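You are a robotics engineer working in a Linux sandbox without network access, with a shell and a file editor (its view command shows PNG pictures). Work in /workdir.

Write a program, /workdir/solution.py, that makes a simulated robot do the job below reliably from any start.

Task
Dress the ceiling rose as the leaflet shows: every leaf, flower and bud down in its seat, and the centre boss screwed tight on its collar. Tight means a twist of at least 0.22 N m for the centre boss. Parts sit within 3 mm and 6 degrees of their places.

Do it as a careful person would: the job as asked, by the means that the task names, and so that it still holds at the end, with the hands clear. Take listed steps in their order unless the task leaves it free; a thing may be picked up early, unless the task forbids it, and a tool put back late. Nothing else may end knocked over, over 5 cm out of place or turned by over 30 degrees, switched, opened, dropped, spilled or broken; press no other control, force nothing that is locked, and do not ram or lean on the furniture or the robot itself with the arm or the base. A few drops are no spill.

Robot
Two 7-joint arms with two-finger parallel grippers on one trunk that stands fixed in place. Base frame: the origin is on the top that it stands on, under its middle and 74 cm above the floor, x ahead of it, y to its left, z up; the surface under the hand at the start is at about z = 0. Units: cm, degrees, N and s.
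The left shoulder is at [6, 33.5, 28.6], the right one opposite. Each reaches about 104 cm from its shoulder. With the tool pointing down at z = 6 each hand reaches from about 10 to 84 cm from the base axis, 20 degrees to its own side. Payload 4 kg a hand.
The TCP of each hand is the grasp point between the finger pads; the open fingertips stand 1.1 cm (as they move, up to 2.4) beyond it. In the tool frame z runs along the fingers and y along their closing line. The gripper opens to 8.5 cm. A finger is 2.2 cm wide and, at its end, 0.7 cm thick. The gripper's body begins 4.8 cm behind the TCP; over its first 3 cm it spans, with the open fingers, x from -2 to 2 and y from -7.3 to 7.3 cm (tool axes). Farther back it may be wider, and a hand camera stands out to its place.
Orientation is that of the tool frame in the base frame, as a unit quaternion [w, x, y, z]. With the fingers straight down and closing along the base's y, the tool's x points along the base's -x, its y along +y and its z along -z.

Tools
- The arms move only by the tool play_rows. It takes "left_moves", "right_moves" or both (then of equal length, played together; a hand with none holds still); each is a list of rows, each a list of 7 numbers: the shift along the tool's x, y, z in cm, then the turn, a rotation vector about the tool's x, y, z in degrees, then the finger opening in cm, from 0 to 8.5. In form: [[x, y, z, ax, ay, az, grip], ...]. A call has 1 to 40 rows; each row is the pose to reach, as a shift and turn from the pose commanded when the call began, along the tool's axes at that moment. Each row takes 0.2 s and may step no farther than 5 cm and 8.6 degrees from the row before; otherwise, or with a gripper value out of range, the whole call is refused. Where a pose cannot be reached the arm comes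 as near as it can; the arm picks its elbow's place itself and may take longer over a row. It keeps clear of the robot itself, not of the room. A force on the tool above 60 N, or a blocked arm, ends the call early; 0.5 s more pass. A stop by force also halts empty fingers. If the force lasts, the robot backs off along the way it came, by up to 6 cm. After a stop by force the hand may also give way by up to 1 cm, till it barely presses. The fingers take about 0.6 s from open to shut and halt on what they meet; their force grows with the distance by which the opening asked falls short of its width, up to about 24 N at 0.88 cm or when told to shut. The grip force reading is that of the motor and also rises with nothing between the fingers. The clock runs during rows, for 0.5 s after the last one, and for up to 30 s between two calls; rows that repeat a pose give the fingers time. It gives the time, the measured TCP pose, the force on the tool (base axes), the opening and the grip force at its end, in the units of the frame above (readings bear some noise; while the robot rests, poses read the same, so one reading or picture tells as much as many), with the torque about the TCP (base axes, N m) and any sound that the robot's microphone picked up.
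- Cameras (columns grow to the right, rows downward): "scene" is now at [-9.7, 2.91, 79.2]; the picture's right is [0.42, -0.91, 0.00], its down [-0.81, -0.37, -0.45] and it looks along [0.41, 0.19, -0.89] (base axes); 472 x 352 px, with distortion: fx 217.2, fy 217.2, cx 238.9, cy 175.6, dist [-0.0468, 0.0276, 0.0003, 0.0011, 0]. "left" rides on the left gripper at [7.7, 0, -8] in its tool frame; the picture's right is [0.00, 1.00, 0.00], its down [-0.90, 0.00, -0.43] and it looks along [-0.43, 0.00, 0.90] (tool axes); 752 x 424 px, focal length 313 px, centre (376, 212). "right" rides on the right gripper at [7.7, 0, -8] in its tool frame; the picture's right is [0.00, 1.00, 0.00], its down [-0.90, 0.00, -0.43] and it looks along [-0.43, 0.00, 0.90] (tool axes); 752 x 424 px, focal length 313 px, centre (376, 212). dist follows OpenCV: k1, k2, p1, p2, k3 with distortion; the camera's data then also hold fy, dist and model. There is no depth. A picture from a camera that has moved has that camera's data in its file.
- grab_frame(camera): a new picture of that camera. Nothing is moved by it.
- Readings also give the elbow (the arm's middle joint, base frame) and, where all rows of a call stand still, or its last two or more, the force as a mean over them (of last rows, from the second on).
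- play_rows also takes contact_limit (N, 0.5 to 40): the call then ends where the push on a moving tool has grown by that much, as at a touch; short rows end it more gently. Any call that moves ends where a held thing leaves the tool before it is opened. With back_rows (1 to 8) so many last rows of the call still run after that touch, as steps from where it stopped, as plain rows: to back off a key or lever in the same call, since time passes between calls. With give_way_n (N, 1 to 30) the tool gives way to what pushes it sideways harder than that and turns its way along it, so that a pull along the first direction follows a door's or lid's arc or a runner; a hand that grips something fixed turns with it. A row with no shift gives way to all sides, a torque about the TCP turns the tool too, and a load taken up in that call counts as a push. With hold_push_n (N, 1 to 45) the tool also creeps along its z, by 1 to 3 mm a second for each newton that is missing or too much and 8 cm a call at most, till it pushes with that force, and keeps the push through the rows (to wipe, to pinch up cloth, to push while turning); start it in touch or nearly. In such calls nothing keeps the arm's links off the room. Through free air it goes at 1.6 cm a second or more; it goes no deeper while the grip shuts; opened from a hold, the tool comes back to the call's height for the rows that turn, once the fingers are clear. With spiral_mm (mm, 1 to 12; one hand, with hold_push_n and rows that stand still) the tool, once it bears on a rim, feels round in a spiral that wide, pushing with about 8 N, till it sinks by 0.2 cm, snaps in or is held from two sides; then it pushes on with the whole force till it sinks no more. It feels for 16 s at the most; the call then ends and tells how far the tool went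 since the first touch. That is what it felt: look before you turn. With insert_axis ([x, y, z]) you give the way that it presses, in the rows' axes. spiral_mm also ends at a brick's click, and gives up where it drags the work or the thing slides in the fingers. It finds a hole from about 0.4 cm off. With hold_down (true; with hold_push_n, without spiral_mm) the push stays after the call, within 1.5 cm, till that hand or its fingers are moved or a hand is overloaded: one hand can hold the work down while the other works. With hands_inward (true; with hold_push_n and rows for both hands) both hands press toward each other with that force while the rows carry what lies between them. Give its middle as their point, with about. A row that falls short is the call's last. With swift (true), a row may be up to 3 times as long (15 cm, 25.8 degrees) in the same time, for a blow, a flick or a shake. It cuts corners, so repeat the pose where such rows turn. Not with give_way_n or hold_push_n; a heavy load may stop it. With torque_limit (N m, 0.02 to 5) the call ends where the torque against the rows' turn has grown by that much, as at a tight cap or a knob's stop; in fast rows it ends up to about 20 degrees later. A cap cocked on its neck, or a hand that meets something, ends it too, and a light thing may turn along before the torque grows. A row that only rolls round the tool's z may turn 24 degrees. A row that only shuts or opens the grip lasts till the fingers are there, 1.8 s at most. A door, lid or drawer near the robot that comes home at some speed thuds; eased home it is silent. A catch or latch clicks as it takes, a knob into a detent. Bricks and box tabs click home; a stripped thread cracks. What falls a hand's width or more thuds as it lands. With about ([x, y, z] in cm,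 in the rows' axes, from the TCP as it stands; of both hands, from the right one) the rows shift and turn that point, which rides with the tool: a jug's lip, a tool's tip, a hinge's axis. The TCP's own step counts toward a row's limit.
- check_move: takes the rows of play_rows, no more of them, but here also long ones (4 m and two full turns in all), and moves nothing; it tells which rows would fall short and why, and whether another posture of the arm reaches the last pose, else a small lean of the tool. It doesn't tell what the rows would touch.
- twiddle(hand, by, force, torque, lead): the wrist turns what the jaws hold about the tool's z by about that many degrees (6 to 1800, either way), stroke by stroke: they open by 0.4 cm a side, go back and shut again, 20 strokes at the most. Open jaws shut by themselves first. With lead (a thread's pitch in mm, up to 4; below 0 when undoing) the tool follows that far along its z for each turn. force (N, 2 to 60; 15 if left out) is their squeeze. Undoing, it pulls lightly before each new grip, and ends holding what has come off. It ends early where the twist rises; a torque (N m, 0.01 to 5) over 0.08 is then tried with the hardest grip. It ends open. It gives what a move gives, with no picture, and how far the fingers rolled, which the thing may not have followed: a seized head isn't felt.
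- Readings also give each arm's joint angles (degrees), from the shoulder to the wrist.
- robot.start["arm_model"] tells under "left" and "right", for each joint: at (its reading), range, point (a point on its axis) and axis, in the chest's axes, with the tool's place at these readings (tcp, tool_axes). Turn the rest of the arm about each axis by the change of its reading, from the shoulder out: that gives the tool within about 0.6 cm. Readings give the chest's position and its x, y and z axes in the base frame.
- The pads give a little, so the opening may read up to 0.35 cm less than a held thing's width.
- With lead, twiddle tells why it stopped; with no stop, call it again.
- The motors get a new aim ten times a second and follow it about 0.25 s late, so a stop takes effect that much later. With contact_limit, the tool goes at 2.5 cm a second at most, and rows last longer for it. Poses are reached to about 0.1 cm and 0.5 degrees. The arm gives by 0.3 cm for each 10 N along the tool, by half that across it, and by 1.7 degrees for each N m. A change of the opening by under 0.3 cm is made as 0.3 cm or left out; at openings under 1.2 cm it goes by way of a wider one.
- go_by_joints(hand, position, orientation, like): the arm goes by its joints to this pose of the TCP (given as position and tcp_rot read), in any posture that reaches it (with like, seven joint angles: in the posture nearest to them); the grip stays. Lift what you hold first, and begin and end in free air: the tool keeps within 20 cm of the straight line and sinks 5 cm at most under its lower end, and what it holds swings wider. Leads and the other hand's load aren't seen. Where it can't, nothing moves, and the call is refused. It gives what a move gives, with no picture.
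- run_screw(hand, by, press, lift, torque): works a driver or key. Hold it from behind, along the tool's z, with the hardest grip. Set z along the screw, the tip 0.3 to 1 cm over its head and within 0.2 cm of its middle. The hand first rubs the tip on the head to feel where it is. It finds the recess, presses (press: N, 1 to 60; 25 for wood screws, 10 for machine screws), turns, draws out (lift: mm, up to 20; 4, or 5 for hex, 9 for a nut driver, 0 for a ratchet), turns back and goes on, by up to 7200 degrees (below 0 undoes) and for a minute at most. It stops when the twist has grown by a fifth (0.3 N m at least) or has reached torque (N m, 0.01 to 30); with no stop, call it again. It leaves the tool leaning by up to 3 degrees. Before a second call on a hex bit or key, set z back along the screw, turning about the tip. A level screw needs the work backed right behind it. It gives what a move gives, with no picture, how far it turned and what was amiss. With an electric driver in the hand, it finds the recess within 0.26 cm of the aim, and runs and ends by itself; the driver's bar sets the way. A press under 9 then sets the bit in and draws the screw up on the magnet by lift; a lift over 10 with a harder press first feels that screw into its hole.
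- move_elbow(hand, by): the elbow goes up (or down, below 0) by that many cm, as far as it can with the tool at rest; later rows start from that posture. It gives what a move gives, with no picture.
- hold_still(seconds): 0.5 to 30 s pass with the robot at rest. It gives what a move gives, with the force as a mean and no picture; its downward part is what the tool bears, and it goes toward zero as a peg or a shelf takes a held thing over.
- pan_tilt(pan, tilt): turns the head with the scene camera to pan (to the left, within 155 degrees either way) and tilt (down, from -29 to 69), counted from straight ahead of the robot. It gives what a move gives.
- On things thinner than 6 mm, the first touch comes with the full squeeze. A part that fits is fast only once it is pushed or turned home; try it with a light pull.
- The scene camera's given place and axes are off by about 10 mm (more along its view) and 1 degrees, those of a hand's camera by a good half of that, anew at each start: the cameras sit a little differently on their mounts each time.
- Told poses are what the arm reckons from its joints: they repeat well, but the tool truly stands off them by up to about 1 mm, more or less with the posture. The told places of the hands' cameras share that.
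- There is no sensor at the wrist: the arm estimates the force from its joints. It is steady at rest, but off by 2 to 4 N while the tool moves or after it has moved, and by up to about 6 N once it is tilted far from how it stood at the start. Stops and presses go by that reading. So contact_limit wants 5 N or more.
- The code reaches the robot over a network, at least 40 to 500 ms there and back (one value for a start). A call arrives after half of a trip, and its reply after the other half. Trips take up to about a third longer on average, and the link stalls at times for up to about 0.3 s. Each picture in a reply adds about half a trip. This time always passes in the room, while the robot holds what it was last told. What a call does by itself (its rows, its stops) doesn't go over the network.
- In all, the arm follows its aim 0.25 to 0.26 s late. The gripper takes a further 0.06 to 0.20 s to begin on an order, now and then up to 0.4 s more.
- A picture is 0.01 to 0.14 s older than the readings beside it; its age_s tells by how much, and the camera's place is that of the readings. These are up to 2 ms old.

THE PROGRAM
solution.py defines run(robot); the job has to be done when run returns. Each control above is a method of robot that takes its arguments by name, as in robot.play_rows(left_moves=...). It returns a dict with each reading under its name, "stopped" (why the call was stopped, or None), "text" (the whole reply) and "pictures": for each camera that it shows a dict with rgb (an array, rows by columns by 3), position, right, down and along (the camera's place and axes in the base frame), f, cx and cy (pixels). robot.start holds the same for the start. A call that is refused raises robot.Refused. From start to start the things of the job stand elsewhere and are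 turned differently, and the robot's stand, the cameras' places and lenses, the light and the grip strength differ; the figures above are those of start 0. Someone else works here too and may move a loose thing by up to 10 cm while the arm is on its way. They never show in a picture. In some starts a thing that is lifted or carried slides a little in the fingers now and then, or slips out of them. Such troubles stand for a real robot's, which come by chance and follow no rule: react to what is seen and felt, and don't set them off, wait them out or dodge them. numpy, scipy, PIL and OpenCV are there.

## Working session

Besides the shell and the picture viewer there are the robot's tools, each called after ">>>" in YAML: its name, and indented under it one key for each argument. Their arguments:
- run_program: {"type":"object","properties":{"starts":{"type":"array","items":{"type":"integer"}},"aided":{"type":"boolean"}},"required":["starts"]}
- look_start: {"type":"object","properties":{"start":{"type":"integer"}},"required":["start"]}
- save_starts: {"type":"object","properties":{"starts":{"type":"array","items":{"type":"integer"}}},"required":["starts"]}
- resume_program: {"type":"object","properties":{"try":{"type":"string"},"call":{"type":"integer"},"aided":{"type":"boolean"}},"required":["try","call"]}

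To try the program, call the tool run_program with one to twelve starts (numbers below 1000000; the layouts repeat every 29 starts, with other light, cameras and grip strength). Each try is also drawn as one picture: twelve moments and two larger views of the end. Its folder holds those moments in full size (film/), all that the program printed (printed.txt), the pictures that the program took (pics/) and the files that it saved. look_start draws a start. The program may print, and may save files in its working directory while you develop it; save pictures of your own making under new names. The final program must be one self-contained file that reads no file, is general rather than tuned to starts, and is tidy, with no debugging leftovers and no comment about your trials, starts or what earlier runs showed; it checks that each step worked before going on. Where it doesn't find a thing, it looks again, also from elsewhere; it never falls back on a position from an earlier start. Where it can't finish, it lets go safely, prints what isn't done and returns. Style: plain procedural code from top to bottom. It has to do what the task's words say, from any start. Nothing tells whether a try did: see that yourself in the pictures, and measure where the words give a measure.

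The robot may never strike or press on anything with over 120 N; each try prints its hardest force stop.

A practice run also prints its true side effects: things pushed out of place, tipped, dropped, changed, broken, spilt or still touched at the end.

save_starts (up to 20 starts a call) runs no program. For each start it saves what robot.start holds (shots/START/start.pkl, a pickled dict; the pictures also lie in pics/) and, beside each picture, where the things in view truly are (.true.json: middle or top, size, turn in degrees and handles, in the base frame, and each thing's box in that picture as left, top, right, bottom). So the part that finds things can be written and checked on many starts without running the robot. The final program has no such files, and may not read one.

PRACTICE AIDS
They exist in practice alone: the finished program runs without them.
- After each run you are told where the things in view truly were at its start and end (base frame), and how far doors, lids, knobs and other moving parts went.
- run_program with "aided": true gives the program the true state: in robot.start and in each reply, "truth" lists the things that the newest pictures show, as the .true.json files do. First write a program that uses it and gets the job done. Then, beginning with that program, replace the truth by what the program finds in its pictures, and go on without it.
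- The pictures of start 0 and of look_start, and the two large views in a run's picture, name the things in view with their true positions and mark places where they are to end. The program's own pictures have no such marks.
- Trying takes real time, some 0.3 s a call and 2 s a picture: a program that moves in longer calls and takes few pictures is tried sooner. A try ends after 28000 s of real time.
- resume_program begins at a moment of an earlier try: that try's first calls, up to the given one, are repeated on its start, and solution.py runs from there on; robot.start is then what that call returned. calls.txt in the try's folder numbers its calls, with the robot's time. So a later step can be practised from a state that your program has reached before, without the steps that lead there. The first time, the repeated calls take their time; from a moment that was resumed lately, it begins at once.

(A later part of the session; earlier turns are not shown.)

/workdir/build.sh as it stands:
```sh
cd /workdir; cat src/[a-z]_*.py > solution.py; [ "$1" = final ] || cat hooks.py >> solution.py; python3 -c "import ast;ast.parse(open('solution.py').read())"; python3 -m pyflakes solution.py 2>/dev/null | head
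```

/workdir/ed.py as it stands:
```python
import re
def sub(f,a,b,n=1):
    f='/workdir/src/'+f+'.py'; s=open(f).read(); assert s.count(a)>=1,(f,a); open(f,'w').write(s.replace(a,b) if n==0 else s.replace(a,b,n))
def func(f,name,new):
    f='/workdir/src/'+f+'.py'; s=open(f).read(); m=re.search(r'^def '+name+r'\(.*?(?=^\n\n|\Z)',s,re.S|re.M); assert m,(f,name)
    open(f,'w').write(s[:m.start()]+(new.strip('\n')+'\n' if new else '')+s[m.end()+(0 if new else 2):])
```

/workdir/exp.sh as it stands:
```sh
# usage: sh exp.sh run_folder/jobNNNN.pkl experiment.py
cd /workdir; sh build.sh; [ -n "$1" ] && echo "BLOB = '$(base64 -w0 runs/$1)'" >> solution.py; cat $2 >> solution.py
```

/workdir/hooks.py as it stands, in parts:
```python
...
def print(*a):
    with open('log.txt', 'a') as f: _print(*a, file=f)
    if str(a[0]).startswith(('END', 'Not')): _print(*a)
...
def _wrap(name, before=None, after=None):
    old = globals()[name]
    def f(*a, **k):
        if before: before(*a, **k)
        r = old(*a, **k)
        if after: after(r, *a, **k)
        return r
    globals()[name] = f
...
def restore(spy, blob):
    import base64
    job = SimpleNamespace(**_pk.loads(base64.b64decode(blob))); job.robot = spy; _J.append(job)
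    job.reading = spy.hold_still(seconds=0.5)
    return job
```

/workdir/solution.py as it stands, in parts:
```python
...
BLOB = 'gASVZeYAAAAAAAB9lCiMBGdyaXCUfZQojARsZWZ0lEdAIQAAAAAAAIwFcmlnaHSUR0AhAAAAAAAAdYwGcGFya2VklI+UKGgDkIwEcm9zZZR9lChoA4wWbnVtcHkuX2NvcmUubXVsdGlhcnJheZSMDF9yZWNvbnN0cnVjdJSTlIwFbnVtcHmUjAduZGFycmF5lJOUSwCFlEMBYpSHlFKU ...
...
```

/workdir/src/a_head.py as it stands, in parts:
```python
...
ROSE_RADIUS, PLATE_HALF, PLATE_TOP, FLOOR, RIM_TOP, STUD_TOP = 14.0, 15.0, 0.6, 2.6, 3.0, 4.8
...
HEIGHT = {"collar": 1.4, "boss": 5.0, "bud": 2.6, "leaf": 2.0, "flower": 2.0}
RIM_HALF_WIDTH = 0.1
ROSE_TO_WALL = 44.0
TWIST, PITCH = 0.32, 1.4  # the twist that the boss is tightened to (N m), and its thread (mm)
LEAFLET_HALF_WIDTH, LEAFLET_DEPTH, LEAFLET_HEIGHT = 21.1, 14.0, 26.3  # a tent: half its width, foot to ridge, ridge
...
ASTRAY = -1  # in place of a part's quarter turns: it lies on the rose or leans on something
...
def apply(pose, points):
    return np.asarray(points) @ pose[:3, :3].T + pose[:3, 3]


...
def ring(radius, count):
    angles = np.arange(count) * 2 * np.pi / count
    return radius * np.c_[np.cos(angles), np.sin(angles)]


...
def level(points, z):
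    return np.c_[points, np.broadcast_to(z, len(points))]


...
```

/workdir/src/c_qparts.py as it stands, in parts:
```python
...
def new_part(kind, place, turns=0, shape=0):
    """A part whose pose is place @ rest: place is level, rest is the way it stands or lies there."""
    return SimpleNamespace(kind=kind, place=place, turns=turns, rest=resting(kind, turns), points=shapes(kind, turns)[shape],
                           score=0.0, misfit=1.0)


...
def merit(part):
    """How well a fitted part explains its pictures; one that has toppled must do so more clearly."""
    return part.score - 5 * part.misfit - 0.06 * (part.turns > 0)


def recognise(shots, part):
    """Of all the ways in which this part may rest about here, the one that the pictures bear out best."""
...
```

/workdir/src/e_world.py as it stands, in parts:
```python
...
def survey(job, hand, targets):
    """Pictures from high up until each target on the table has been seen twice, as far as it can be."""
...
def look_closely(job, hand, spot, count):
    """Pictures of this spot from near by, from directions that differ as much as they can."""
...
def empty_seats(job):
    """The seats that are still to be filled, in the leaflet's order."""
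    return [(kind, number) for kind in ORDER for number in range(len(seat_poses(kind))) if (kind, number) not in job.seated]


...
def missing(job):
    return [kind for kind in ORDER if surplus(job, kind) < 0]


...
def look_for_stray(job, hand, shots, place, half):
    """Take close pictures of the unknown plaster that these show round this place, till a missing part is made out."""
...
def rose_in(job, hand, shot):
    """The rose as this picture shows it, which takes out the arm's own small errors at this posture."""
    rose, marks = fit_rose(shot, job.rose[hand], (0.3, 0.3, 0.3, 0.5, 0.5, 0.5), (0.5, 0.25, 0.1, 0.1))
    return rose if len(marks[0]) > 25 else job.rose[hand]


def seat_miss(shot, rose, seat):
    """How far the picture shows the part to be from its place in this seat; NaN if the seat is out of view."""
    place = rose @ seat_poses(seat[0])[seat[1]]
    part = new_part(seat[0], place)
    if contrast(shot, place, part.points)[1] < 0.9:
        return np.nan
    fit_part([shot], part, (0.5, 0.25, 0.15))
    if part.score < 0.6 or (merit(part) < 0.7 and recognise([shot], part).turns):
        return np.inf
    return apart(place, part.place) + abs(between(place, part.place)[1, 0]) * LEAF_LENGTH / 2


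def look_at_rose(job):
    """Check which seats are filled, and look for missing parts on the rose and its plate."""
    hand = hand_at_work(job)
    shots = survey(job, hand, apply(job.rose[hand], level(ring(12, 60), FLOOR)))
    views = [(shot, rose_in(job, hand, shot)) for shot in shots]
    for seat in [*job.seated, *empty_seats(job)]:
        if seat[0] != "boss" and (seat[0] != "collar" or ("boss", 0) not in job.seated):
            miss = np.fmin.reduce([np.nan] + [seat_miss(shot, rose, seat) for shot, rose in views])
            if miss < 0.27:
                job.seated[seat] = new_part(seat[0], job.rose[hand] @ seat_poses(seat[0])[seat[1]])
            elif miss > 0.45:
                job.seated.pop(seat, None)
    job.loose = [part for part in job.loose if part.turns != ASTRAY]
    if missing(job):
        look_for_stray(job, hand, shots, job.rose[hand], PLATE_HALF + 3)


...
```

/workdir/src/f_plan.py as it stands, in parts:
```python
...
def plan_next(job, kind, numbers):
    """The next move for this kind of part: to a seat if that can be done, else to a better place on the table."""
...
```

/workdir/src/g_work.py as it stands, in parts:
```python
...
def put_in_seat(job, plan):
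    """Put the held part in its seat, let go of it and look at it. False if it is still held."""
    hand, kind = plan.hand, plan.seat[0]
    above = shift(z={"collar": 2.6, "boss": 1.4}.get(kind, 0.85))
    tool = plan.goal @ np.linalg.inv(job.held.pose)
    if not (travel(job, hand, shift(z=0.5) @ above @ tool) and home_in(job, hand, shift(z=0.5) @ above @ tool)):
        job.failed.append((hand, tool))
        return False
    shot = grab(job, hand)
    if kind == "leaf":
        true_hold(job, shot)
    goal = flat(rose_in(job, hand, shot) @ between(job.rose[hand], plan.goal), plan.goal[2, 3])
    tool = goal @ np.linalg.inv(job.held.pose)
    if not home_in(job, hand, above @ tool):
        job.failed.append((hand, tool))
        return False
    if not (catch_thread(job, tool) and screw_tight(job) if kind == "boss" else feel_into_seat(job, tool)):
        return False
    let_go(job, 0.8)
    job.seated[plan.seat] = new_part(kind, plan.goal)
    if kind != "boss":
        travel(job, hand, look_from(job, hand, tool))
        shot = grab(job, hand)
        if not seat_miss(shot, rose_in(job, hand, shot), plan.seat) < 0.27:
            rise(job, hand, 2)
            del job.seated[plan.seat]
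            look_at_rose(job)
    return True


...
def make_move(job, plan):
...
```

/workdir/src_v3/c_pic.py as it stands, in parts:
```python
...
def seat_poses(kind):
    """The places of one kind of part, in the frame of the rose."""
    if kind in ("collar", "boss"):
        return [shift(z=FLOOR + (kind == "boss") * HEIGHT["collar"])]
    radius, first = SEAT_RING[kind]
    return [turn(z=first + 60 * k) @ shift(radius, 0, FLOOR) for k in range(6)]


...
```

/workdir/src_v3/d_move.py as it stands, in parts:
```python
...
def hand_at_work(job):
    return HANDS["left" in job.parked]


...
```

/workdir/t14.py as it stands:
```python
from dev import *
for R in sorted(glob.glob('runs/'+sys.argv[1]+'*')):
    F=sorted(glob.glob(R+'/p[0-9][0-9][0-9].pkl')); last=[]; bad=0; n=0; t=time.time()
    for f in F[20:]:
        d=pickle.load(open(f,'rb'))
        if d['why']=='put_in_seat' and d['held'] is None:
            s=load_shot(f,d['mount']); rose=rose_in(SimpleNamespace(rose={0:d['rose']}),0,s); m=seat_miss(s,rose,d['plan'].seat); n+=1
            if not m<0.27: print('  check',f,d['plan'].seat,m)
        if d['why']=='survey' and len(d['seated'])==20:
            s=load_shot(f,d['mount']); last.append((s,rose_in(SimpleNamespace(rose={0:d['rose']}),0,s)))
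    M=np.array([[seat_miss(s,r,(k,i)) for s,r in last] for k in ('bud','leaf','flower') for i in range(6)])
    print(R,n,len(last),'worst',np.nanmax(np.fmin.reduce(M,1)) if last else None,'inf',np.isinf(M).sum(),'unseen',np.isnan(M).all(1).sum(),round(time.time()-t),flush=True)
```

View /workdir/v/a.png

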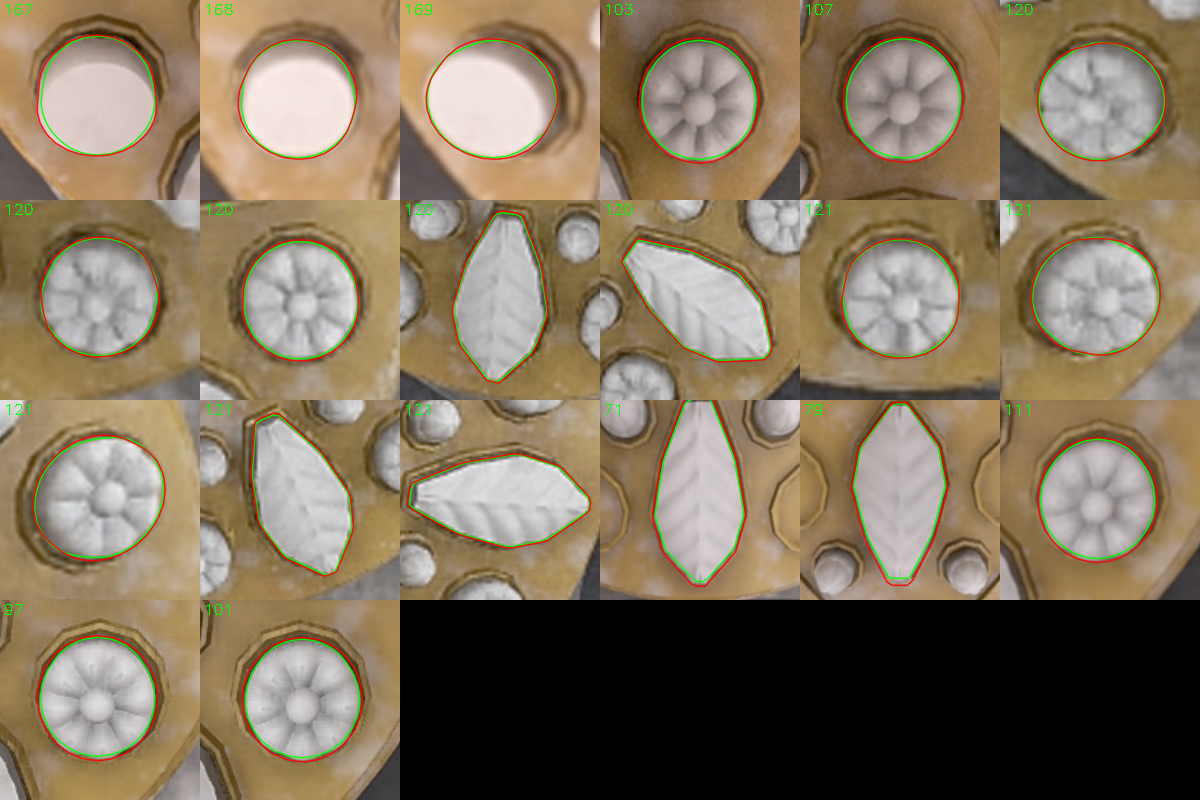

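```bash
cd /workdir; cat > t.py <<'EOF'
from ed import *
sub('e_world','(merit(part) < 0.7 and recognise([shot], part).turns)','(part.score < 0.9 and recognise([shot], part).turns == 1)')
EOF
python3 t.py; export OMP_NUM_THREADS=1; (timeout 550 python3 t14.py 023 > v/o1.txt 2>&1 &); timeout 550 python3 t14.py 024 > v/o2.txt 2>&1; sleep 8; cat v/o1.txt v/o2.txt | cut -c6-80
```

```text
023_start10 19 2 worst 0.38267331773350655 inf 0 unseen 0 3
023_start11 19 2 worst 0.25640789593249225 inf 0 unseen 0 2
023_start12 19 2 worst 0.34651061543465445 inf 0 unseen 0 3
023_start13 19 2 worst 0.27944122728506177 inf 0 unseen 0 2
023_start14 19 2 worst 0.1813136078470447 inf 0 unseen 0 3
023_start16 19 2 worst 0.2706600941063513 inf 0 unseen 0 2
023_start17 19 2 worst 0.1551110113497647 inf 0 unseen 0 2
023_start18 19 2 worst 0.2950142943020015 inf 0 unseen 0 2
023_start2 19 2 worst 0.2900040957584237 inf 0 unseen 0 3
023_start21 19 2 worst 0.2758455478247557 inf 0 unseen 0 3
023_start22 19 2 worst 0.1992461007525529 inf 0 unseen 0 3
023_start9 19 2 worst 0.22628318536847203 inf 0 unseen 0 5
024_start23 19 2 worst 0.23304743619319152 inf 0 unseen 0 3
024_start24 19 2 worst 0.25694476150043105 inf 0 unseen 0 3
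024_start25 19 2 worst 0.22969475948156357 inf 0 unseen 0 4
024_start26 19 2 worst 0.19675720751003262 inf 0 unseen 0 3
024_start27 19 2 worst 0.26771713697838634 inf 0 unseen 0 2
024_start28 19 2 worst 0.24021967551028187 inf 0 unseen 0 3
024_start29 19 2 worst 0.3619747291268488 inf 0 unseen 0 3
024_start30 19 2 worst 0.25101676776822707 inf 0 unseen 0 3
024_start32 19 2 worst 0.21688261748609422 inf 0 unseen 0 3
024_start33 19 2 worst 0.21094600617388076 inf 0 unseen 0 3
024_start34 19 2 worst 0.24047378233218475 inf 0 unseen 0 3
024_start35 19 2 worst 0.23548478438357656 inf 0 unseen 0 3
```

```bash
cd /workdir; cat > t.py <<'EOF'
from ed import *
func('e_world','look_at_rose','''
def least_miss(views, seat):
    return np.fmin.reduce([np.nan] + [seat_miss(shot, rose, seat) for shot, rose in views])


def look_at_rose(job):
    """Check which seats are filled, more closely where in doubt, and look for missing parts on the rose and its plate."""
    hand = hand_at_work(job)
    shots = survey(job, hand, apply(job.rose[hand], level(ring(12, 60), FLOOR)))
    views = [(shot, rose_in(job, hand, shot)) for shot in shots]
    for seat in [*job.seated, *empty_seats(job)]:
        if seat[0] == "boss" or (seat[0] == "collar" and ("boss", 0) in job.seated):
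            continue
        place, miss = job.rose[hand] @ seat_poses(seat[0])[seat[1]], least_miss(views, seat)
        if miss > OUT_OF_SEAT if seat in job.seated else IN_SEAT < miss < 2 * OUT_OF_SEAT:
            close = look_closely(job, hand, apply(place, (0, 0, 1)), 2)
            miss = np.fmin(miss, least_miss([(shot, rose_in(job, hand, shot)) for shot in close], seat))
        if miss < IN_SEAT:
            job.seated[seat] = new_part(seat[0], place)
        elif miss > OUT_OF_SEAT:
            job.seated.pop(seat, None)
    job.loose = [part for part in job.loose if part.turns != ASTRAY]
    if missing(job):
        look_for_stray(job, hand, shots, job.rose[hand], PLATE_HALF + 3)
''')
sub('g_work','plan.seat) < 0.27:','plan.seat) < IN_SEAT:')
sub('a_head','RIM_HALF_WIDTH = 0.1\n','RIM_HALF_WIDTH = 0.1\nIN_SEAT, OUT_OF_SEAT = 0.27, 0.45  # how far from its place a picture may show a part\n')
EOF
python3 t.py; cat > e10.py <<'EOF'
def experiment(spy):
    global OUT_OF_SEAT, IN_SEAT
    job = restore(spy, BLOB)
    make_move(job, plan_next(job, 'flower', [n for k, n in empty_seats(job)]))
    _wrap('least_miss', None, lambda r, v, s: print('  miss', s, len(v), round(r, 2)))
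    OUT_OF_SEAT = 0.17; IN_SEAT = 0.17
    look_at_rose(job)
EOF
ls runs/030_start14/job*; sh exp.sh 030_start14/job0085.pkl e10.py; head -3 runs/030_start14/calls.txt; wc -l runs/030_start14/calls.txt
```

```text
runs/030_start14/job0001.pkl
runs/030_start14/job0019.pkl
runs/030_start14/job0051.pkl
runs/030_start14/job0085.pkl
1 2.2 s play_rows
2 4.0 s play_rows
3 6.3 s go_by_joints
1344 runs/030_start14/calls.txt
```

>>> resume_program:
  try: "030_start14"
  call: 1321
  aided: true

```text
start 14: the program ran to its end; ended at 2917 s after 80 calls; force stops 0; side effects: none; picture: runs/032_start14/film.png
truly, at the start (base frame, cm): plaster leaf middle [14.5, 29.7, 1.0], turned -86.0 degrees; plaster flower middle [33.0, -29.3, 1.0], turned 118.0 degrees; plaster bud middle [47.0, -32.9, 1.3], turned -64.0 degrees; plaster leaf middle [31.8, 35.9, 1.0], turned 17.0 degrees; plaster flower middle [18.8, -21.9, 1.0], turned 170.0 degrees; plaster bud middle [33.7, -44.4, 1.3], turned 114.0 degrees; plaster leaf middle [10.9, 10.2, 1.0], turned -177.0 degrees; plaster flower middle [33.7, -22.0, 1.0], turned 61.0 degrees; plaster bud middle [30.5, -39.9, 1.3], turned 169.0 degrees; plaster leaf middle [42.6, 28.1, 1.0], turned -102.0 degrees; plaster flower middle [58.1, -32.9, 1.0], turned -121.0 degrees; plaster bud middle [22.5, -45.2, 1.3], turned -127.0 degrees; plaster leaf middle [24.8, 22.9, 1.0], turned -141.0 degrees; plaster flower middle [14.3, -6.6, 1.0], turned -14.0 degrees; plaster bud middle [39.8, -34.3, 1.3], turned 171.0 degrees; plaster leaf middle [18.6, 40.6, 1.0], turned 171.0 degrees
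truly, at the end (base frame, cm): plaster leaf middle [26.1, -4.5, 3.6], turned -150.0 degrees; plaster flower middle [28.5, -9.5, 3.6], turned 119.0 degrees; plaster bud middle [37.3, -5.5, 3.9], turned 89.0 degrees; plaster leaf middle [41.8, 4.6, 3.6], turned 30.0 degrees; plaster flower middle [45.0, 0.0, 3.6], turned 123.0 degrees; plaster bud middle [27.6, 0.0, 3.9], turned -160.0 degrees; plaster leaf middle [26.2, 4.4, 3.6], turned 150.0 degrees; plaster flower middle [39.5, -9.5, 3.6], turned 73.0 degrees; plaster bud middle [37.2, 5.5, 3.9], turned -131.0 degrees; plaster leaf middle [41.7, -4.5, 3.6], turned -30.0 degrees; plaster flower middle [22.9, 0.0, 3.6], turned -14.0 degrees; plaster bud middle [40.5, 0.1, 3.9], turned -90.0 degrees; plaster leaf middle [33.9, 9.0, 3.6], turned 90.0 degrees; plaster flower middle [39.5, 9.6, 3.6], turned -107.0 degrees; plaster bud middle [30.7, 5.6, 3.9], turned -176.0 degrees; plaster leaf middle [33.9, -8.9, 3.6], turned -90.0 degrees
END 80 17 2915.8 seated 18 cpu 7
```

```bash
cd /workdir; cat runs/032_start14/log.txt | cut -c1-120 | tr '\n' '|'
```

```text
MOVE c1 p0 t2767 flower right [ 41.5 -26. ] pitch0 w3.40 -> 1 s2.7|   sink 0.03 w3.4|   felt True 0.03|   sits True 0.08 1.00 0.048 true flower d[0.16 0.07] z2.6 tilt0|  miss ('bud', 5) 2 0.12|  miss ('bud', 2) 2 0.16|  miss ('bud', 3) 2 0.1|  miss ('bud', 1) 2 0.08|  miss ('bud', 0) 2 0.18|  miss ('bud', 0) 2 0.23|  miss ('bud', 4) 2 0.08|  miss ('leaf', 1) 2 0.22|  miss ('leaf', 1) 2 0.24|  miss ('leaf', 2) 2 0.07|  miss ('leaf', 5) 2 0.14|  miss ('leaf', 4) 2 0.09|  miss ('leaf', 3) 2 0.07|  miss ('leaf', 0) 2 0.13|  miss ('flower', 2) 2 0.2|   NO LOCAL ROSE|  miss ('flower', 2) 2 0.16|  miss ('flower', 3) 2 0.12|  miss ('flower', 5) 2 0.07|  miss ('flower',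 0) 2 0.14|  miss ('flower', 4) 2 0.03|  miss ('flower', 1) 2 0.15|   stray p17 bud [33.6  9.3  3.4] top5.3 1.00 true leaf d[ 0.27 -0.31] z2.6 tilt0|   stray p17 leaf [33.6  9.1  2.6] top5.1 0.71 true leaf d[ 0.33 -0.15] z2.6 tilt0|   AT ROSE 80 17 seated 18 missing ['bud']|END 80 17 2915.8 seated 18 cpu 7|
```

```bash
cd /workdir; sh build.sh final; rm -rf src_v4; cp -r src src_v4; wc -l solution.py; grep -n "print(\|open(\|truth\|pickle" solution.py; awk '{ if (length($0)>m) m=length($0) } END {print m}' solution.py; md5sum solution.py
```

```text
1714 solution.py
1704:            print(f"The {hand} arm could not be taken to the side.")
1713:        print(f"Not finished: {reason}. Still empty:", ", ".join(f"{kind} {number + 1}" for kind, number in empty_seats(job)))
145
2e9ea53ab057f64e5890b336c66e0526  solution.py
```

>>> run_program:
  starts: [100,101,102,103,104,105,106,107,108,109,110,111]
  aided: false

```text
start 100: the program ran to its end; ended at 1596 s after 882 calls; force stops 0; side effects: none; picture: runs/033_start100/film.png
truly, at the start (base frame, cm): plaster leaf middle [23.9, 42.7, 1.0], turned 95.0 degrees; plaster flower middle [15.3, -16.2, 1.0], turned 120.0 degrees; plaster bud middle [40.7, 1.9, 1.3], turned 72.0 degrees; plaster leaf middle [9.9, 24.4, 1.0], turned 12.0 degrees; plaster flower middle [31.0, -17.0, 1.0], turned -116.0 degrees; plaster bud middle [43.1, -12.6, 1.3], turned -145.0 degrees; plaster leaf middle [48.2, 66.2, 1.0], turned -30.0 degrees; plaster flower middle [26.8, -6.8, 1.0], turned 114.0 degrees; plaster bud middle [47.7, -15.9, 1.3], turned -27.0 degrees; plaster leaf middle [53.8, 49.5, 1.0], turned 141.0 degrees; plaster flower middle [37.1, -5.1, 1.0], turned 154.0 degrees; plaster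 bud middle [53.9, -6.5, 1.3], turned 107.0 degrees; plaster leaf middle [13.3, 61.9, 1.0], turned -153.0 degrees; plaster flower middle [26.8, -0.3, 1.0], turned -95.0 degrees; plaster bud middle [36.2, 2.0, 1.3], turned 5.0 degrees; plaster leaf middle [23.9, 53.6, 1.0], turned 146.0 degrees
truly, at the end (base frame, cm): plaster leaf middle [26.3, 15.5, 3.6], turned -150.0 degrees; plaster flower middle [39.5, 29.5, 3.6], turned 167.0 degrees; plaster bud middle [30.8, 25.6, 3.9], turned 161.0 degrees; plaster leaf middle [26.2, 24.6, 3.6], turned 150.0 degrees; plaster flower middle [28.5, 10.5, 3.6], turned -92.0 degrees; plaster bud middle [37.2, 14.4, 3.9], turned -4.0 degrees; plaster leaf middle [41.9, 15.5, 3.6], turned -30.0 degrees; plaster flower middle [28.6, 29.6, 3.6], turned 135.0 degrees; plaster bud middle [40.4, 19.9, 3.9], turned -2.0 degrees; plaster leaf middle [41.8, 24.5, 3.6], turned 30.0 degrees; plaster flower middle [45.1, 19.9, 3.6], turned -171.0 degrees; plaster bud middle [37.2, 25.4, 3.9], turned 144.0 degrees; plaster leaf middle [34.0, 11.0, 3.6], turned -89.0 degrees; plaster flower middle [23.0, 19.9, 3.6], turned -43.0 degrees; plaster bud middle [27.6, 20.0, 3.9], turned 67.0 degrees; plaster leaf middle [34.0, 29.0, 3.6], turned 90.0 degrees

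start 101: the program ran to its end; ended at 1815 s after 964 calls; force stops 0; side effects: none; picture: runs/033_start101/film.png
truly, at the start (base frame, cm): plaster leaf middle [14.5, 29.7, 1.0], turned -86.0 degrees; plaster flower middle [33.0, -29.3, 1.0], turned 118.0 degrees; plaster bud middle [47.0, -32.9, 1.3], turned -64.0 degrees; plaster leaf middle [31.8, 35.9, 1.0], turned 17.0 degrees; plaster flower middle [18.8, -21.9, 1.0], turned 170.0 degrees; plaster bud middle [33.6, -44.4, 1.3], turned 114.0 degrees; plaster leaf middle [10.9, 10.2, 1.0], turned -177.0 degrees; plaster flower middle [33.7, -22.0, 1.0], turned 61.0 degrees; plaster bud middle [30.5, -39.9, 1.3], turned 169.0 degrees; plaster leaf middle [42.6, 28.1, 1.0], turned -102.0 degrees; plaster flower middle [58.1, -32.9, 1.0], turned -121.0 degrees; plaster bud middle [22.5, -45.2, 1.3], turned -127.0 degrees; plaster leaf middle [24.8, 22.9, 1.0], turned -141.0 degrees; plaster flower middle [14.3, -6.6, 1.0], turned -14.0 degrees; plaster bud middle [39.8, -34.3, 1.3], turned 171.0 degrees; plaster leaf middle [18.7, 40.6, 1.0], turned 171.0 degrees
truly, at the end (base frame, cm): plaster leaf middle [26.1, -4.5, 3.6], turned -150.0 degrees; plaster flower middle [39.5, 9.5, 3.6], turned 89.0 degrees; plaster bud middle [40.4, 0.1, 3.9], turned -25.0 degrees; plaster leaf middle [41.9, -4.5, 3.6], turned -30.0 degrees; plaster flower middle [22.9, 0.0, 3.6], turned 176.0 degrees; plaster bud middle [37.3, 5.5, 3.9], turned -115.0 degrees; plaster leaf middle [33.9, 9.0, 3.6], turned 89.0 degrees; plaster flower middle [28.5, 9.5, 3.6], turned 117.0 degrees; plaster bud middle [37.1, -5.6, 3.9], turned 120.0 degrees; plaster leaf middle [33.9, -8.9, 3.6], turned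 -90.0 degrees; plaster flower middle [39.5, -9.5, 3.6], turned -115.0 degrees; plaster bud middle [27.5, 0.0, 3.9], turned 113.0 degrees; plaster leaf middle [26.1, 4.5, 3.6], turned 149.0 degrees; plaster flower middle [45.0, -0.1, 3.6], turned -69.0 degrees; plaster bud middle [30.8, -5.5, 3.9], turned -45.0 degrees; plaster leaf middle [41.9, 4.4, 3.6], turned 30.0 degrees

start 102: the program ran to its end; ended at 2286 s after 1238 calls; force stops 0; side effects: none; picture: runs/033_start102/film.png
truly, at the start (base frame, cm): plaster leaf middle [15.0, 36.6, 1.0], turned -101.0 degrees; plaster flower middle [26.9, -9.0, 1.0], turned 17.0 degrees; plaster bud middle [35.4, -4.2, 1.3], turned -86.0 degrees; plaster leaf middle [-5.4, 20.9, 1.0], turned 85.0 degrees; plaster flower middle [24.4, -19.8, 1.0], turned 77.0 degrees; plaster leaf middle [29.3, 42.0, 1.0], turned -131.0 degrees; plaster flower middle [18.8, -15.6, 1.0], turned -174.0 degrees; plaster bud middle [44.2, -16.6, 1.3], turned -147.0 degrees; plaster flower middle [36.5, 1.2, 1.0], turned 110.0 degrees; plaster leaf middle [0.9, 64.8, 1.0], turned 84.0 degrees; plaster flower middle [0.3, -18.9, 1.0], turned -180.0 degrees; plaster leaf middle [-6.7, 39.7, 1.0], turned -32.0 degrees; plaster flower middle [17.1, -3.4, 1.0], turned 89.0 degrees; plaster bud middle [27.7, -4.2, 1.3], turned 19.0 degrees; centre boss middle [36.3, 53.0, 1.7], turned -129.0 degrees; leaflet middle [51.6, 18.3, 13.3], turned -92.0 degrees
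truly, at the end (base frame, cm): plaster leaf middle [19.0, 6.0, 3.6], turned -90.0 degrees; plaster flower middle [24.5, 24.5, 3.6], turned 15.0 degrees; plaster bud middle [22.2, 20.6, 3.9], turned -92.0 degrees; plaster leaf middle [11.2, 19.6, 3.6], turned 150.0 degrees; plaster flower middle [13.5, 5.4, 3.6], turned 101.0 degrees; plaster bud middle [12.6, 15.1, 3.9], turned -122.0 degrees; plaster leaf middle [26.8, 19.4, 3.6], turned 30.0 degrees; plaster flower middle [13.5, 24.6, 3.6], turned 129.0 degrees; plaster bud middle [15.8, 9.4, 3.9], turned -91.0 degrees; plaster leaf middle [19.0, 24.1, 3.6], turned 90.0 degrees; plaster flower middle [30.0, 15.0, 3.6], turned 58.0 degrees; plaster bud middle [15.8, 20.6, 3.9], turned -172.0 degrees; plaster leaf middle [26.7, 10.5, 3.6], turned -29.0 degrees; plaster flower middle [24.5, 5.4, 3.6], turned -22.0 degrees; plaster bud middle [22.2, 9.4, 3.9], turned -87.0 degrees; plaster leaf middle [11.1, 10.5, 3.6], turned -150.0 degrees

start 103: the program ran to its end; ended at 1547 s after 972 calls; force stops 0; side effects: none; picture: runs/033_start103/film.png
truly, at the start (base frame, cm): plaster leaf middle [14.4, 16.2, 1.0], turned 2.0 degrees; plaster flower middle [30.8, -41.3, 1.0], turned -114.0 degrees; plaster bud middle [54.3, -26.9, 1.3], turned -175.0 degrees; plaster leaf middle [42.7, 38.8, 1.0], turned -169.0 degrees; plaster flower middle [46.8, -40.1, 1.0], turned -100.0 degrees; plaster bud middle [22.9, -36.6, 1.3], turned 109.0 degrees; plaster leaf middle [33.4, 13.2, 1.0], turned -85.0 degrees; plaster flower middle [9.7, -24.4, 1.0], turned -42.0 degrees; plaster bud middle [28.7, -48.1, 1.3], turned -78.0 degrees; plaster leaf middle [31.0, 25.0, 1.0], turned -178.0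 degrees; plaster flower middle [17.8, -35.6, 1.0], turned -112.0 degrees; plaster bud middle [51.6, -13.5, 1.3], turned 15.0 degrees; plaster leaf middle [14.3, 6.2, 1.0], turned -157.0 degrees; plaster flower middle [37.2, -32.8, 1.0], turned 133.0 degrees; plaster leaf middle [30.9, 37.0, 1.0], turned 80.0 degrees; plaster flower middle [47.9, -31.8, 1.0], turned 72.0 degrees
truly, at the end (base frame, cm): plaster leaf middle [41.8, -14.4, 3.6], turned -30.0 degrees; plaster flower middle [23.0, -10.1, 3.6], turned -47.0 degrees; plaster bud middle [27.6, -10.1, 3.9], turned -155.0 degrees; plaster leaf middle [26.2, -14.5, 3.6], turned -150.0 degrees; plaster flower middle [28.4, -0.5, 3.6], turned 2.0 degrees; plaster bud middle [30.8, -15.6, 3.9], turned -152.0 degrees; plaster leaf middle [26.1, -5.5, 3.6], turned 149.0 degrees; plaster flower middle [28.5, -19.6, 3.6], turned 89.0 degrees; plaster bud middle [40.4, -9.9, 3.9], turned 4.0 degrees; plaster leaf middle [34.0, -1.0, 3.6], turned 89.0 degrees; plaster flower middle [45.0, -10.1, 3.6], turned 132.0 degrees; plaster bud middle [37.2, -4.5, 3.9], turned 73.0 degrees; plaster leaf middle [34.0, -19.0, 3.6], turned -90.0 degrees; plaster flower middle [39.6, -19.5, 3.6], turned -160.0 degrees; plaster bud middle [30.9, -4.4, 3.9], turned -87.0 degrees; plaster leaf middle [41.9, -5.5, 3.6], turned 30.0 degrees

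start 104: the program ran to its end; ended at 1551 s after 900 calls; force stops 0; side effects: none; picture: runs/033_start104/film.png
truly, at the start (base frame, cm): plaster leaf middle [9.2, 16.5, 1.0], turned -108.0 degrees; plaster flower middle [25.0, -29.3, 1.0], turned -70.0 degrees; plaster bud middle [36.6, -22.3, 1.3], turned 45.0 degrees; plaster leaf middle [49.6, 45.0, 1.0], turned -78.0 degrees; plaster flower middle [42.8, -21.5, 1.0], turned 13.0 degrees; plaster bud middle [36.5, -34.9, 1.3], turned 153.0 degrees; plaster leaf middle [17.2, 26.8, 1.0], turned -46.0 degrees; plaster flower middle [42.5, -29.3, 1.0], turned 0.0 degrees; plaster bud middle [48.7, -20.1, 1.3], turned -27.0 degrees; plaster leaf middle [52.4, 34.5, 1.0], turned -67.0 degrees; plaster flower middle [24.0, -36.5, 1.0], turned 157.0 degrees; plaster leaf middle [27.4, 32.9, 1.0], turned 10.0 degrees; plaster flower middle [12.5, -3.7, 1.0], turned -151.0 degrees; plaster leaf middle [38.8, 38.0, 1.0], turned 178.0 degrees; plaster flower middle [44.4, -42.9, 1.0], turned 156.0 degrees; plaster bud middle [34.4, -26.9, 1.3], turned 102.0 degrees
truly, at the end (base frame, cm): plaster leaf middle [41.8, -4.5, 3.6], turned -30.0 degrees; plaster flower middle [39.5, -9.6, 3.6], turned -116.0 degrees; plaster bud middle [40.4, -0.1, 3.9], turned 8.0 degrees; plaster leaf middle [34.0, -9.1, 3.6], turned -90.0 degrees; plaster flower middle [28.5, -9.6, 3.6], turned -62.0 degrees; plaster bud middle [37.3, 5.5, 3.9], turned -53.0 degrees; plaster leaf middle [26.2, 4.5, 3.6], turned 150.0 degrees; plaster flower middle [23.1, 0.0, 3.6], turned 90.0 degrees; plaster bud middle [27.6, 0.1, 3.9], turned -16.0 degrees; plaster leaf middle [34.0, 8.9, 3.6], turned 90.0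 degrees; plaster flower middle [45.0, -0.1, 3.6], turned 100.0 degrees; plaster bud middle [30.8, 5.6, 3.9], turned -49.0 degrees; plaster leaf middle [26.2, -4.4, 3.6], turned -150.0 degrees; plaster flower middle [28.6, 9.5, 3.6], turned -166.0 degrees; plaster bud middle [37.1, -5.5, 3.9], turned 69.0 degrees; plaster leaf middle [41.9, 4.4, 3.6], turned 30.0 degrees

start 105: the program ran to its end; ended at 1500 s after 908 calls; force stops 0; side effects: none; picture: runs/033_start105/film.png
truly, at the start (base frame, cm): plaster leaf middle [23.6, 33.4, 1.0], turned 58.0 degrees; plaster flower middle [42.2, -43.3, 1.0], turned -157.0 degrees; plaster bud middle [51.9, 7.8, 1.3], turned -134.0 degrees; plaster leaf middle [30.6, 48.1, 1.0], turned -30.0 degrees; plaster flower middle [40.7, -22.1, 1.0], turned 10.0 degrees; plaster bud middle [34.4, -34.5, 1.3], turned 60.0 degrees; plaster leaf middle [33.3, 38.4, 1.0], turned -48.0 degrees; plaster flower middle [30.2, -22.8, 1.0], turned -80.0 degrees; plaster bud middle [6.1, -14.0, 1.3], turned -151.0 degrees; plaster leaf middle [11.6, 1.6, 1.0], turned -88.0 degrees; plaster flower middle [46.4, -21.0, 1.0], turned -173.0 degrees; plaster bud middle [16.1, -18.0, 1.3], turned 153.0 degrees; plaster leaf middle [57.0, 28.0, 1.0], turned -91.0 degrees; plaster flower middle [22.5, -20.3, 1.0], turned 69.0 degrees; plaster bud middle [42.0, -29.8, 1.3], turned -166.0 degrees; plaster leaf middle [27.4, 24.6, 1.0], turned 163.0 degrees
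truly, at the end (base frame, cm): plaster leaf middle [41.8, -4.4, 3.6], turned -30.0 degrees; plaster flower middle [28.5, 9.4, 3.6], turned -82.0 degrees; plaster bud middle [37.2, -5.6, 3.9], turned -13.0 degrees; plaster leaf middle [26.1, 4.5, 3.6], turned 150.0 degrees; plaster flower middle [45.0, -0.1, 3.6], turned 94.0 degrees; plaster bud middle [30.8, 5.5, 3.9], turned 134.0 degrees; plaster leaf middle [41.7, 4.5, 3.6], turned 30.0 degrees; plaster flower middle [23.0, 0.1, 3.6], turned 29.0 degrees; plaster bud middle [27.6, 0.0, 3.9], turned 158.0 degrees; plaster leaf middle [26.3, -4.5, 3.6], turned -150.0 degrees; plaster flower middle [39.4, -9.5, 3.6], turned 173.0 degrees; plaster bud middle [37.3, 5.6, 3.9], turned -147.0 degrees; plaster leaf middle [34.0, 8.9, 3.6], turned 90.0 degrees; plaster flower middle [39.5, 9.5, 3.6], turned 96.0 degrees; plaster bud middle [30.8, -5.6, 3.9], turned -55.0 degrees; plaster leaf middle [33.9, -9.0, 3.6], turned -90.0 degrees

start 106: the program ran to its end; ended at 1642 s after 942 calls; force stops 0; side effects: none; picture: runs/033_start106/film.png
truly, at the start (base frame, cm): plaster leaf middle [31.3, 26.1, 1.0], turned 125.0 degrees; plaster flower middle [14.8, -25.4, 1.0], turned 144.0 degrees; plaster bud middle [48.1, -37.9, 1.3], turned -63.0 degrees; plaster leaf middle [25.6, 8.9, 1.0], turned -152.0 degrees; plaster flower middle [51.0, -51.4, 1.0], turned -1.0 degrees; plaster leaf middle [35.9, 6.3, 1.0], turned 24.0 degrees; plaster flower middle [28.4, -67.1, 1.0], turned -15.0 degrees; plaster bud middle [35.7, -40.8, 1.3], turned 141.0 degrees; plaster leaf middle [5.3, -16.5, 1.0], turned -104.0 degrees; plaster flower middle [30.4, -45.2, 1.0], turned -96.0 degrees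; plaster bud middle [37.4, -55.3, 1.3], turned -118.0 degrees; plaster leaf middle [37.7, 17.1, 1.0], turned 163.0 degrees; plaster flower middle [54.3, -59.9, 1.0], turned 70.0 degrees; plaster bud middle [35.2, -51.3, 1.3], turned -119.0 degrees; plaster leaf middle [53.8, 17.3, 1.0], turned -111.0 degrees; plaster bud middle [30.4, -37.8, 1.3], turned -172.0 degrees
truly, at the end (base frame, cm): plaster leaf middle [34.0, -10.9, 3.6], turned 90.0 degrees; plaster flower middle [23.0, -20.1, 3.6], turned 81.0 degrees; plaster bud middle [37.3, -25.5, 3.9], turned -54.0 degrees; plaster leaf middle [41.8, -24.4, 3.6], turned -30.0 degrees; plaster flower middle [45.1, -20.0, 3.6], turned 49.0 degrees; plaster bud middle [37.2, -14.4, 3.9], turned -128.0 degrees; plaster leaf middle [41.8, -15.5, 3.6], turned 30.0 degrees; plaster flower middle [28.6, -10.5, 3.6], turned 121.0 degrees; plaster bud middle [30.7, -25.6, 3.9], turned 160.0 degrees; plaster leaf middle [26.2, -24.6, 3.6], turned -150.0 degrees; plaster flower middle [39.6, -10.4, 3.6], turned 155.0 degrees; plaster bud middle [30.9, -14.4, 3.9], turned -108.0 degrees; plaster leaf middle [34.0, -29.0, 3.6], turned -90.0 degrees; plaster flower middle [39.5, -29.6, 3.6], turned -165.0 degrees; plaster bud middle [40.5, -20.1, 3.9], turned -62.0 degrees; plaster leaf middle [26.2, -15.4, 3.6], turned 151.0 degrees

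start 107: the program ran to its end; ended at 1809 s after 973 calls; force stops 0; side effects: none; picture: runs/033_start107/film.png
truly, at the start (base frame, cm): plaster leaf middle [6.2, 20.7, 1.0], turned 76.0 degrees; plaster flower middle [50.5, -44.4, 1.0], turned -153.0 degrees; plaster bud middle [48.0, -12.4, 1.3], turned -16.0 degrees; plaster leaf middle [15.3, 6.3, 1.0], turned -40.0 degrees; plaster flower middle [11.7, -61.6, 1.0], turned -11.0 degrees; plaster bud middle [31.0, -44.8, 1.3], turned -169.0 degrees; plaster leaf middle [42.7, 32.7, 1.0], turned 162.0 degrees; plaster bud middle [40.0, -40.3, 1.3], turned 23.0 degrees; plaster leaf middle [2.2, -13.4, 1.0], turned -70.0 degrees; plaster flower middle [7.2, -52.2, 1.0], turned -27.0 degrees; plaster bud middle [34.5, -36.2, 1.3], turned -69.0 degrees; plaster leaf middle [31.4, 10.0, 1.0], turned -142.0 degrees; plaster flower middle [41.0, -55.6, 1.0], turned 149.0 degrees; plaster leaf middle [22.6, 19.9, 1.0], turned 1.0 degrees; plaster flower middle [41.2, -47.8, 1.0], turned -13.0 degrees; fluted collar middle [43.6, 9.2, 0.7], turned 87.0 degrees
truly, at the end (base frame, cm): plaster leaf middle [21.1, -19.5, 3.6], turned -149.0 degrees; plaster flower middle [23.6, -5.5, 3.6], turned -22.0 degrees; plaster bud middle [32.2, -9.6, 3.9], turned 45.0 degrees; plaster leaf middle [36.7, -19.5, 3.6], turned -30.0 degrees; plaster flower middle [17.9, -15.0, 3.6], turned 78.0 degrees; plaster bud middle [22.6, -15.0, 3.9], turned -70.0 degrees; plaster leaf middle [21.2, -10.5, 3.6], turned 149.0 degrees; plaster flower middle [34.4, -24.6, 3.6], turned 70.0 degrees; plaster bud middle [35.4, -15.1, 3.9], turned 81.0 degrees; plaster leaf middle [29.0, -24.1, 3.6], turned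 -90.0 degrees; plaster flower middle [23.5, -24.5, 3.6], turned 61.0 degrees; plaster bud middle [25.8, -9.6, 3.9], turned 37.0 degrees; plaster leaf middle [29.0, -6.1, 3.6], turned 90.0 degrees; plaster flower middle [39.9, -15.0, 3.6], turned -85.0 degrees; plaster bud middle [32.2, -20.6, 3.9], turned 15.0 degrees; plaster leaf middle [36.8, -10.4, 3.6], turned 30.0 degrees

start 108: the program ran to its end; ended at 1580 s after 920 calls; force stops 0; side effects: none; picture: runs/033_start108/film.png
truly, at the start (base frame, cm): plaster leaf middle [15.3, 62.9, 1.0], turned -37.0 degrees; plaster flower middle [29.9, -23.9, 1.0], turned -139.0 degrees; plaster bud middle [9.8, -17.4, 1.3], turned 64.0 degrees; plaster flower middle [12.6, 9.8, 1.0], turned 28.0 degrees; plaster bud middle [28.2, -3.1, 1.3], turned 167.0 degrees; plaster leaf middle [39.3, 49.7, 1.0], turned 92.0 degrees; plaster flower middle [37.3, -3.5, 1.0], turned 167.0 degrees; plaster bud middle [30.2, -15.8, 1.3], turned 60.0 degrees; plaster leaf middle [37.1, 41.1, 1.0], turned -163.0 degrees; plaster flower middle [20.1, -15.3, 1.0], turned -44.0 degrees; plaster bud middle [46.3, -20.3, 1.3], turned -61.0 degrees; plaster leaf middle [28.5, 42.6, 1.0], turned -97.0 degrees; plaster flower middle [49.7, -9.3, 1.0], turned 53.0 degrees; plaster bud middle [29.8, -7.9, 1.3], turned -161.0 degrees; plaster leaf middle [50.0, 50.2, 1.0], turned 61.0 degrees; plaster flower middle [22.1, -2.6, 1.0], turned 114.0 degrees
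truly, at the end (base frame, cm): plaster leaf middle [34.0, 11.0, 3.6], turned -90.0 degrees; plaster flower middle [39.6, 29.5, 3.6], turned -136.0 degrees; plaster bud middle [40.3, 20.0, 3.9], turned 122.0 degrees; plaster leaf middle [26.1, 24.5, 3.6], turned 149.0 degrees; plaster flower middle [39.4, 10.4, 3.6], turned 92.0 degrees; plaster bud middle [30.8, 25.5, 3.9], turned -40.0 degrees; plaster leaf middle [41.8, 15.5, 3.6], turned -31.0 degrees; plaster flower middle [28.4, 10.5, 3.6], turned -172.0 degrees; plaster bud middle [37.1, 25.6, 3.9], turned 39.0 degrees; plaster leaf middle [34.0, 29.0, 3.6], turned 91.0 degrees; plaster flower middle [45.0, 20.0, 3.6], turned 1.0 degrees; plaster bud middle [37.2, 14.4, 3.9], turned -46.0 degrees; plaster leaf middle [26.2, 15.5, 3.6], turned -150.0 degrees; plaster flower middle [28.5, 29.5, 3.6], turned -61.0 degrees; plaster bud middle [30.7, 14.5, 3.9], turned 134.0 degrees; plaster leaf middle [41.8, 24.5, 3.6], turned 30.0 degrees

start 109: the program ran to its end; ended at 1907 s after 974 calls; force stops 0; side effects: none; picture: runs/033_start109/film.png
truly, at the start (base frame, cm): plaster leaf middle [11.8, 0.3, 1.0], turned 76.0 degrees; plaster flower middle [29.3, -37.7, 1.0], turned -39.0 degrees; plaster leaf middle [19.4, 32.2, 1.0], turned -75.0 degrees; plaster flower middle [15.8, -37.3, 1.0], turned 125.0 degrees; plaster bud middle [52.4, -7.1, 1.3], turned -62.0 degrees; plaster leaf middle [51.2, 36.9, 1.0], turned 20.0 degrees; plaster flower middle [10.9, -24.7, 1.0], turned 0.0 degrees; plaster bud middle [45.9, -25.6, 1.3], turned 89.0 degrees; plaster leaf middle [8.0, 16.7, 1.0], turned 147.0 degrees; plaster flower middle [31.4, -19.6, 1.0], turned 117.0 degrees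; plaster bud middle [38.5, -31.0, 1.3], turned -130.0 degrees; plaster leaf middle [36.0, 22.4, 1.0], turned 30.0 degrees; plaster flower middle [51.2, -24.0, 1.0], turned -163.0 degrees; plaster bud middle [42.6, -30.3, 1.3], turned -11.0 degrees; plaster leaf middle [38.9, 39.3, 1.0], turned -43.0 degrees; plaster flower middle [33.6, -26.0, 1.0], turned 169.0 degrees
truly, at the end (base frame, cm): plaster leaf middle [34.1, 9.0, 3.6], turned 90.0 degrees; plaster flower middle [23.0, 0.0, 3.6], turned 27.0 degrees; plaster bud middle [37.2, -5.6, 3.9], turned 128.0 degrees; plaster leaf middle [41.9, 4.4, 3.6], turned 30.0 degrees; plaster flower middle [39.5, 9.4, 3.6], turned 64.0 degrees; plaster bud middle [30.8, -5.5, 3.9], turned -166.0 degrees; plaster leaf middle [26.2, -4.5, 3.6], turned -150.0 degrees; plaster flower middle [28.5, 9.4, 3.6], turned -13.0 degrees; plaster bud middle [40.4, 0.1, 3.9], turned 56.0 degrees; plaster leaf middle [26.3, 4.4, 3.6], turned 149.0 degrees; plaster flower middle [45.0, 0.0, 3.6], turned 73.0 degrees; plaster bud middle [30.9, 5.5, 3.9], turned 4.0 degrees; plaster leaf middle [41.8, -4.6, 3.6], turned -30.0 degrees; plaster flower middle [28.5, -9.5, 3.6], turned 5.0 degrees; plaster bud middle [37.3, 5.5, 3.9], turned 57.0 degrees; plaster leaf middle [34.0, -9.1, 3.6], turned -90.0 degrees

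start 110: the program ran to its end; ended at 1595 s after 912 calls; force stops 0; side effects: none; picture: runs/033_start110/film.png
truly, at the start (base frame, cm): plaster leaf middle [34.3, 30.6, 1.0], turned 153.0 degrees; plaster flower middle [60.7, -28.3, 1.0], turned 87.0 degrees; plaster leaf middle [12.6, 10.0, 1.0], turned 6.0 degrees; plaster flower middle [46.0, -23.6, 1.0], turned 138.0 degrees; plaster leaf middle [20.5, 44.2, 1.0], turned -156.0 degrees; plaster flower middle [33.6, -20.0, 1.0], turned -95.0 degrees; plaster bud middle [18.2, -37.2, 1.3], turned 34.0 degrees; plaster leaf middle [19.7, 34.5, 1.0], turned 122.0 degrees; plaster bud middle [50.9, -1.9, 1.3], turned 136.0 degrees; plaster leaf middle [32.5, 43.3, 1.0], turned -52.0 degrees; plaster flower middle [26.4, -34.1, 1.0], turned -62.0 degrees; plaster leaf middle [21.2, 21.0, 1.0], turned -43.0 degrees; plaster flower middle [26.0, -19.8, 1.0], turned 73.0 degrees; fluted collar middle [47.4, 23.8, 0.7], turned -160.0 degrees; centre boss middle [43.2, 32.7, 1.7], turned -179.0 degrees; leaflet middle [65.7, -0.3, 13.3], turned -94.0 degrees
truly, at the end (base frame, cm): plaster leaf middle [41.9, -4.4, 3.6], turned -30.0 degrees; plaster flower middle [39.5, 9.4, 3.6], turned 119.0 degrees; plaster bud middle [37.2, 5.5, 3.9], turned -39.0 degrees; plaster leaf middle [33.9, 9.0, 3.6], turned 90.0 degrees; plaster flower middle [39.5, -9.6, 3.6], turned 160.0 degrees; plaster bud middle [37.3, -5.5, 3.9], turned -162.0 degrees; plaster leaf middle [34.0, -9.1, 3.6], turned -89.0 degrees; plaster flower middle [28.5, 9.6, 3.6], turned 22.0 degrees; plaster bud middle [27.5, 0.0, 3.9], turned 171.0 degrees; plaster leaf middle [26.2, 4.5, 3.6], turned 150.0 degrees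; plaster flower middle [28.5, -9.5, 3.6], turned 108.0 degrees; plaster bud middle [40.5, 0.0, 3.9], turned -59.0 degrees; plaster leaf middle [26.2, -4.5, 3.6], turned -150.0 degrees; plaster flower middle [45.0, 0.0, 3.6], turned -7.0 degrees; plaster bud middle [30.8, -5.6, 3.9], turned -162.0 degrees; plaster leaf middle [41.8, 4.5, 3.6], turned 31.0 degrees

start 111: the program ran to its end; ended at 1866 s after 1063 calls; force stops 0; side effects: none; picture: runs/033_start111/film.png
truly, at the start (base frame, cm): plaster leaf middle [4.4, 22.1, 1.0], turned -68.0 degrees; plaster flower middle [6.9, -9.9, 1.0], turned -61.0 degrees; plaster bud middle [41.7, -22.9, 1.3], turned 155.0 degrees; plaster leaf middle [24.1, 34.1, 1.0], turned -66.0 degrees; plaster flower middle [15.1, -21.7, 1.0], turned -5.0 degrees; plaster bud middle [32.4, -19.9, 1.3], turned -41.0 degrees; plaster leaf middle [50.4, 50.4, 1.0], turned -57.0 degrees; plaster flower middle [13.5, -15.9, 1.0], turned 59.0 degrees; plaster bud middle [19.3, -30.5, 1.3], turned -53.0 degrees; plaster leaf middle [33.7, 31.3, 1.0], turned -53.0 degrees; plaster flower middle [21.7, -21.5, 1.0], turned 139.0 degrees; plaster bud middle [44.1, -16.8, 1.3], turned -140.0 degrees; plaster leaf middle [33.3, 42.3, 1.0], turned -141.0 degrees; plaster flower middle [30.4, -13.4, 1.0], turned 10.0 degrees; plaster leaf middle [32.4, 52.7, 1.0], turned -113.0 degrees; plaster flower middle [50.3, -16.3, 1.0], turned -62.0 degrees
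truly, at the end (base frame, cm): plaster leaf middle [26.2, 14.6, 3.6], turned 150.0 degrees; plaster flower middle [28.4, 19.6, 3.6], turned -145.0 degrees; plaster bud middle [37.2, 4.4, 3.9], turned -126.0 degrees; plaster leaf middle [33.9, 1.0, 3.6], turned -90.0 degrees; plaster flower middle [23.0, 9.9, 3.6], turned -131.0 degrees; plaster bud middle [40.3, 10.0, 3.9], turned -119.0 degrees; plaster leaf middle [41.8, 5.5, 3.6], turned -30.0 degrees; plaster flower middle [44.9, 10.0, 3.6], turned 92.0 degrees; plaster bud middle [30.7, 4.4, 3.9], turned 137.0 degrees; plaster leaf middle [26.2, 5.4, 3.6], turned -150.0 degrees; plaster flower middle [39.6, 19.6, 3.6], turned 162.0 degrees; plaster bud middle [27.6, 10.0, 3.9], turned -119.0 degrees; plaster leaf middle [41.8, 14.5, 3.6], turned 30.0 degrees; plaster flower middle [39.4, 0.5, 3.6], turned 78.0 degrees; plaster bud middle [30.9, 15.6, 3.9], turned 17.0 degrees; plaster leaf middle [34.0, 19.0, 3.6], turned 90.0 degrees
```

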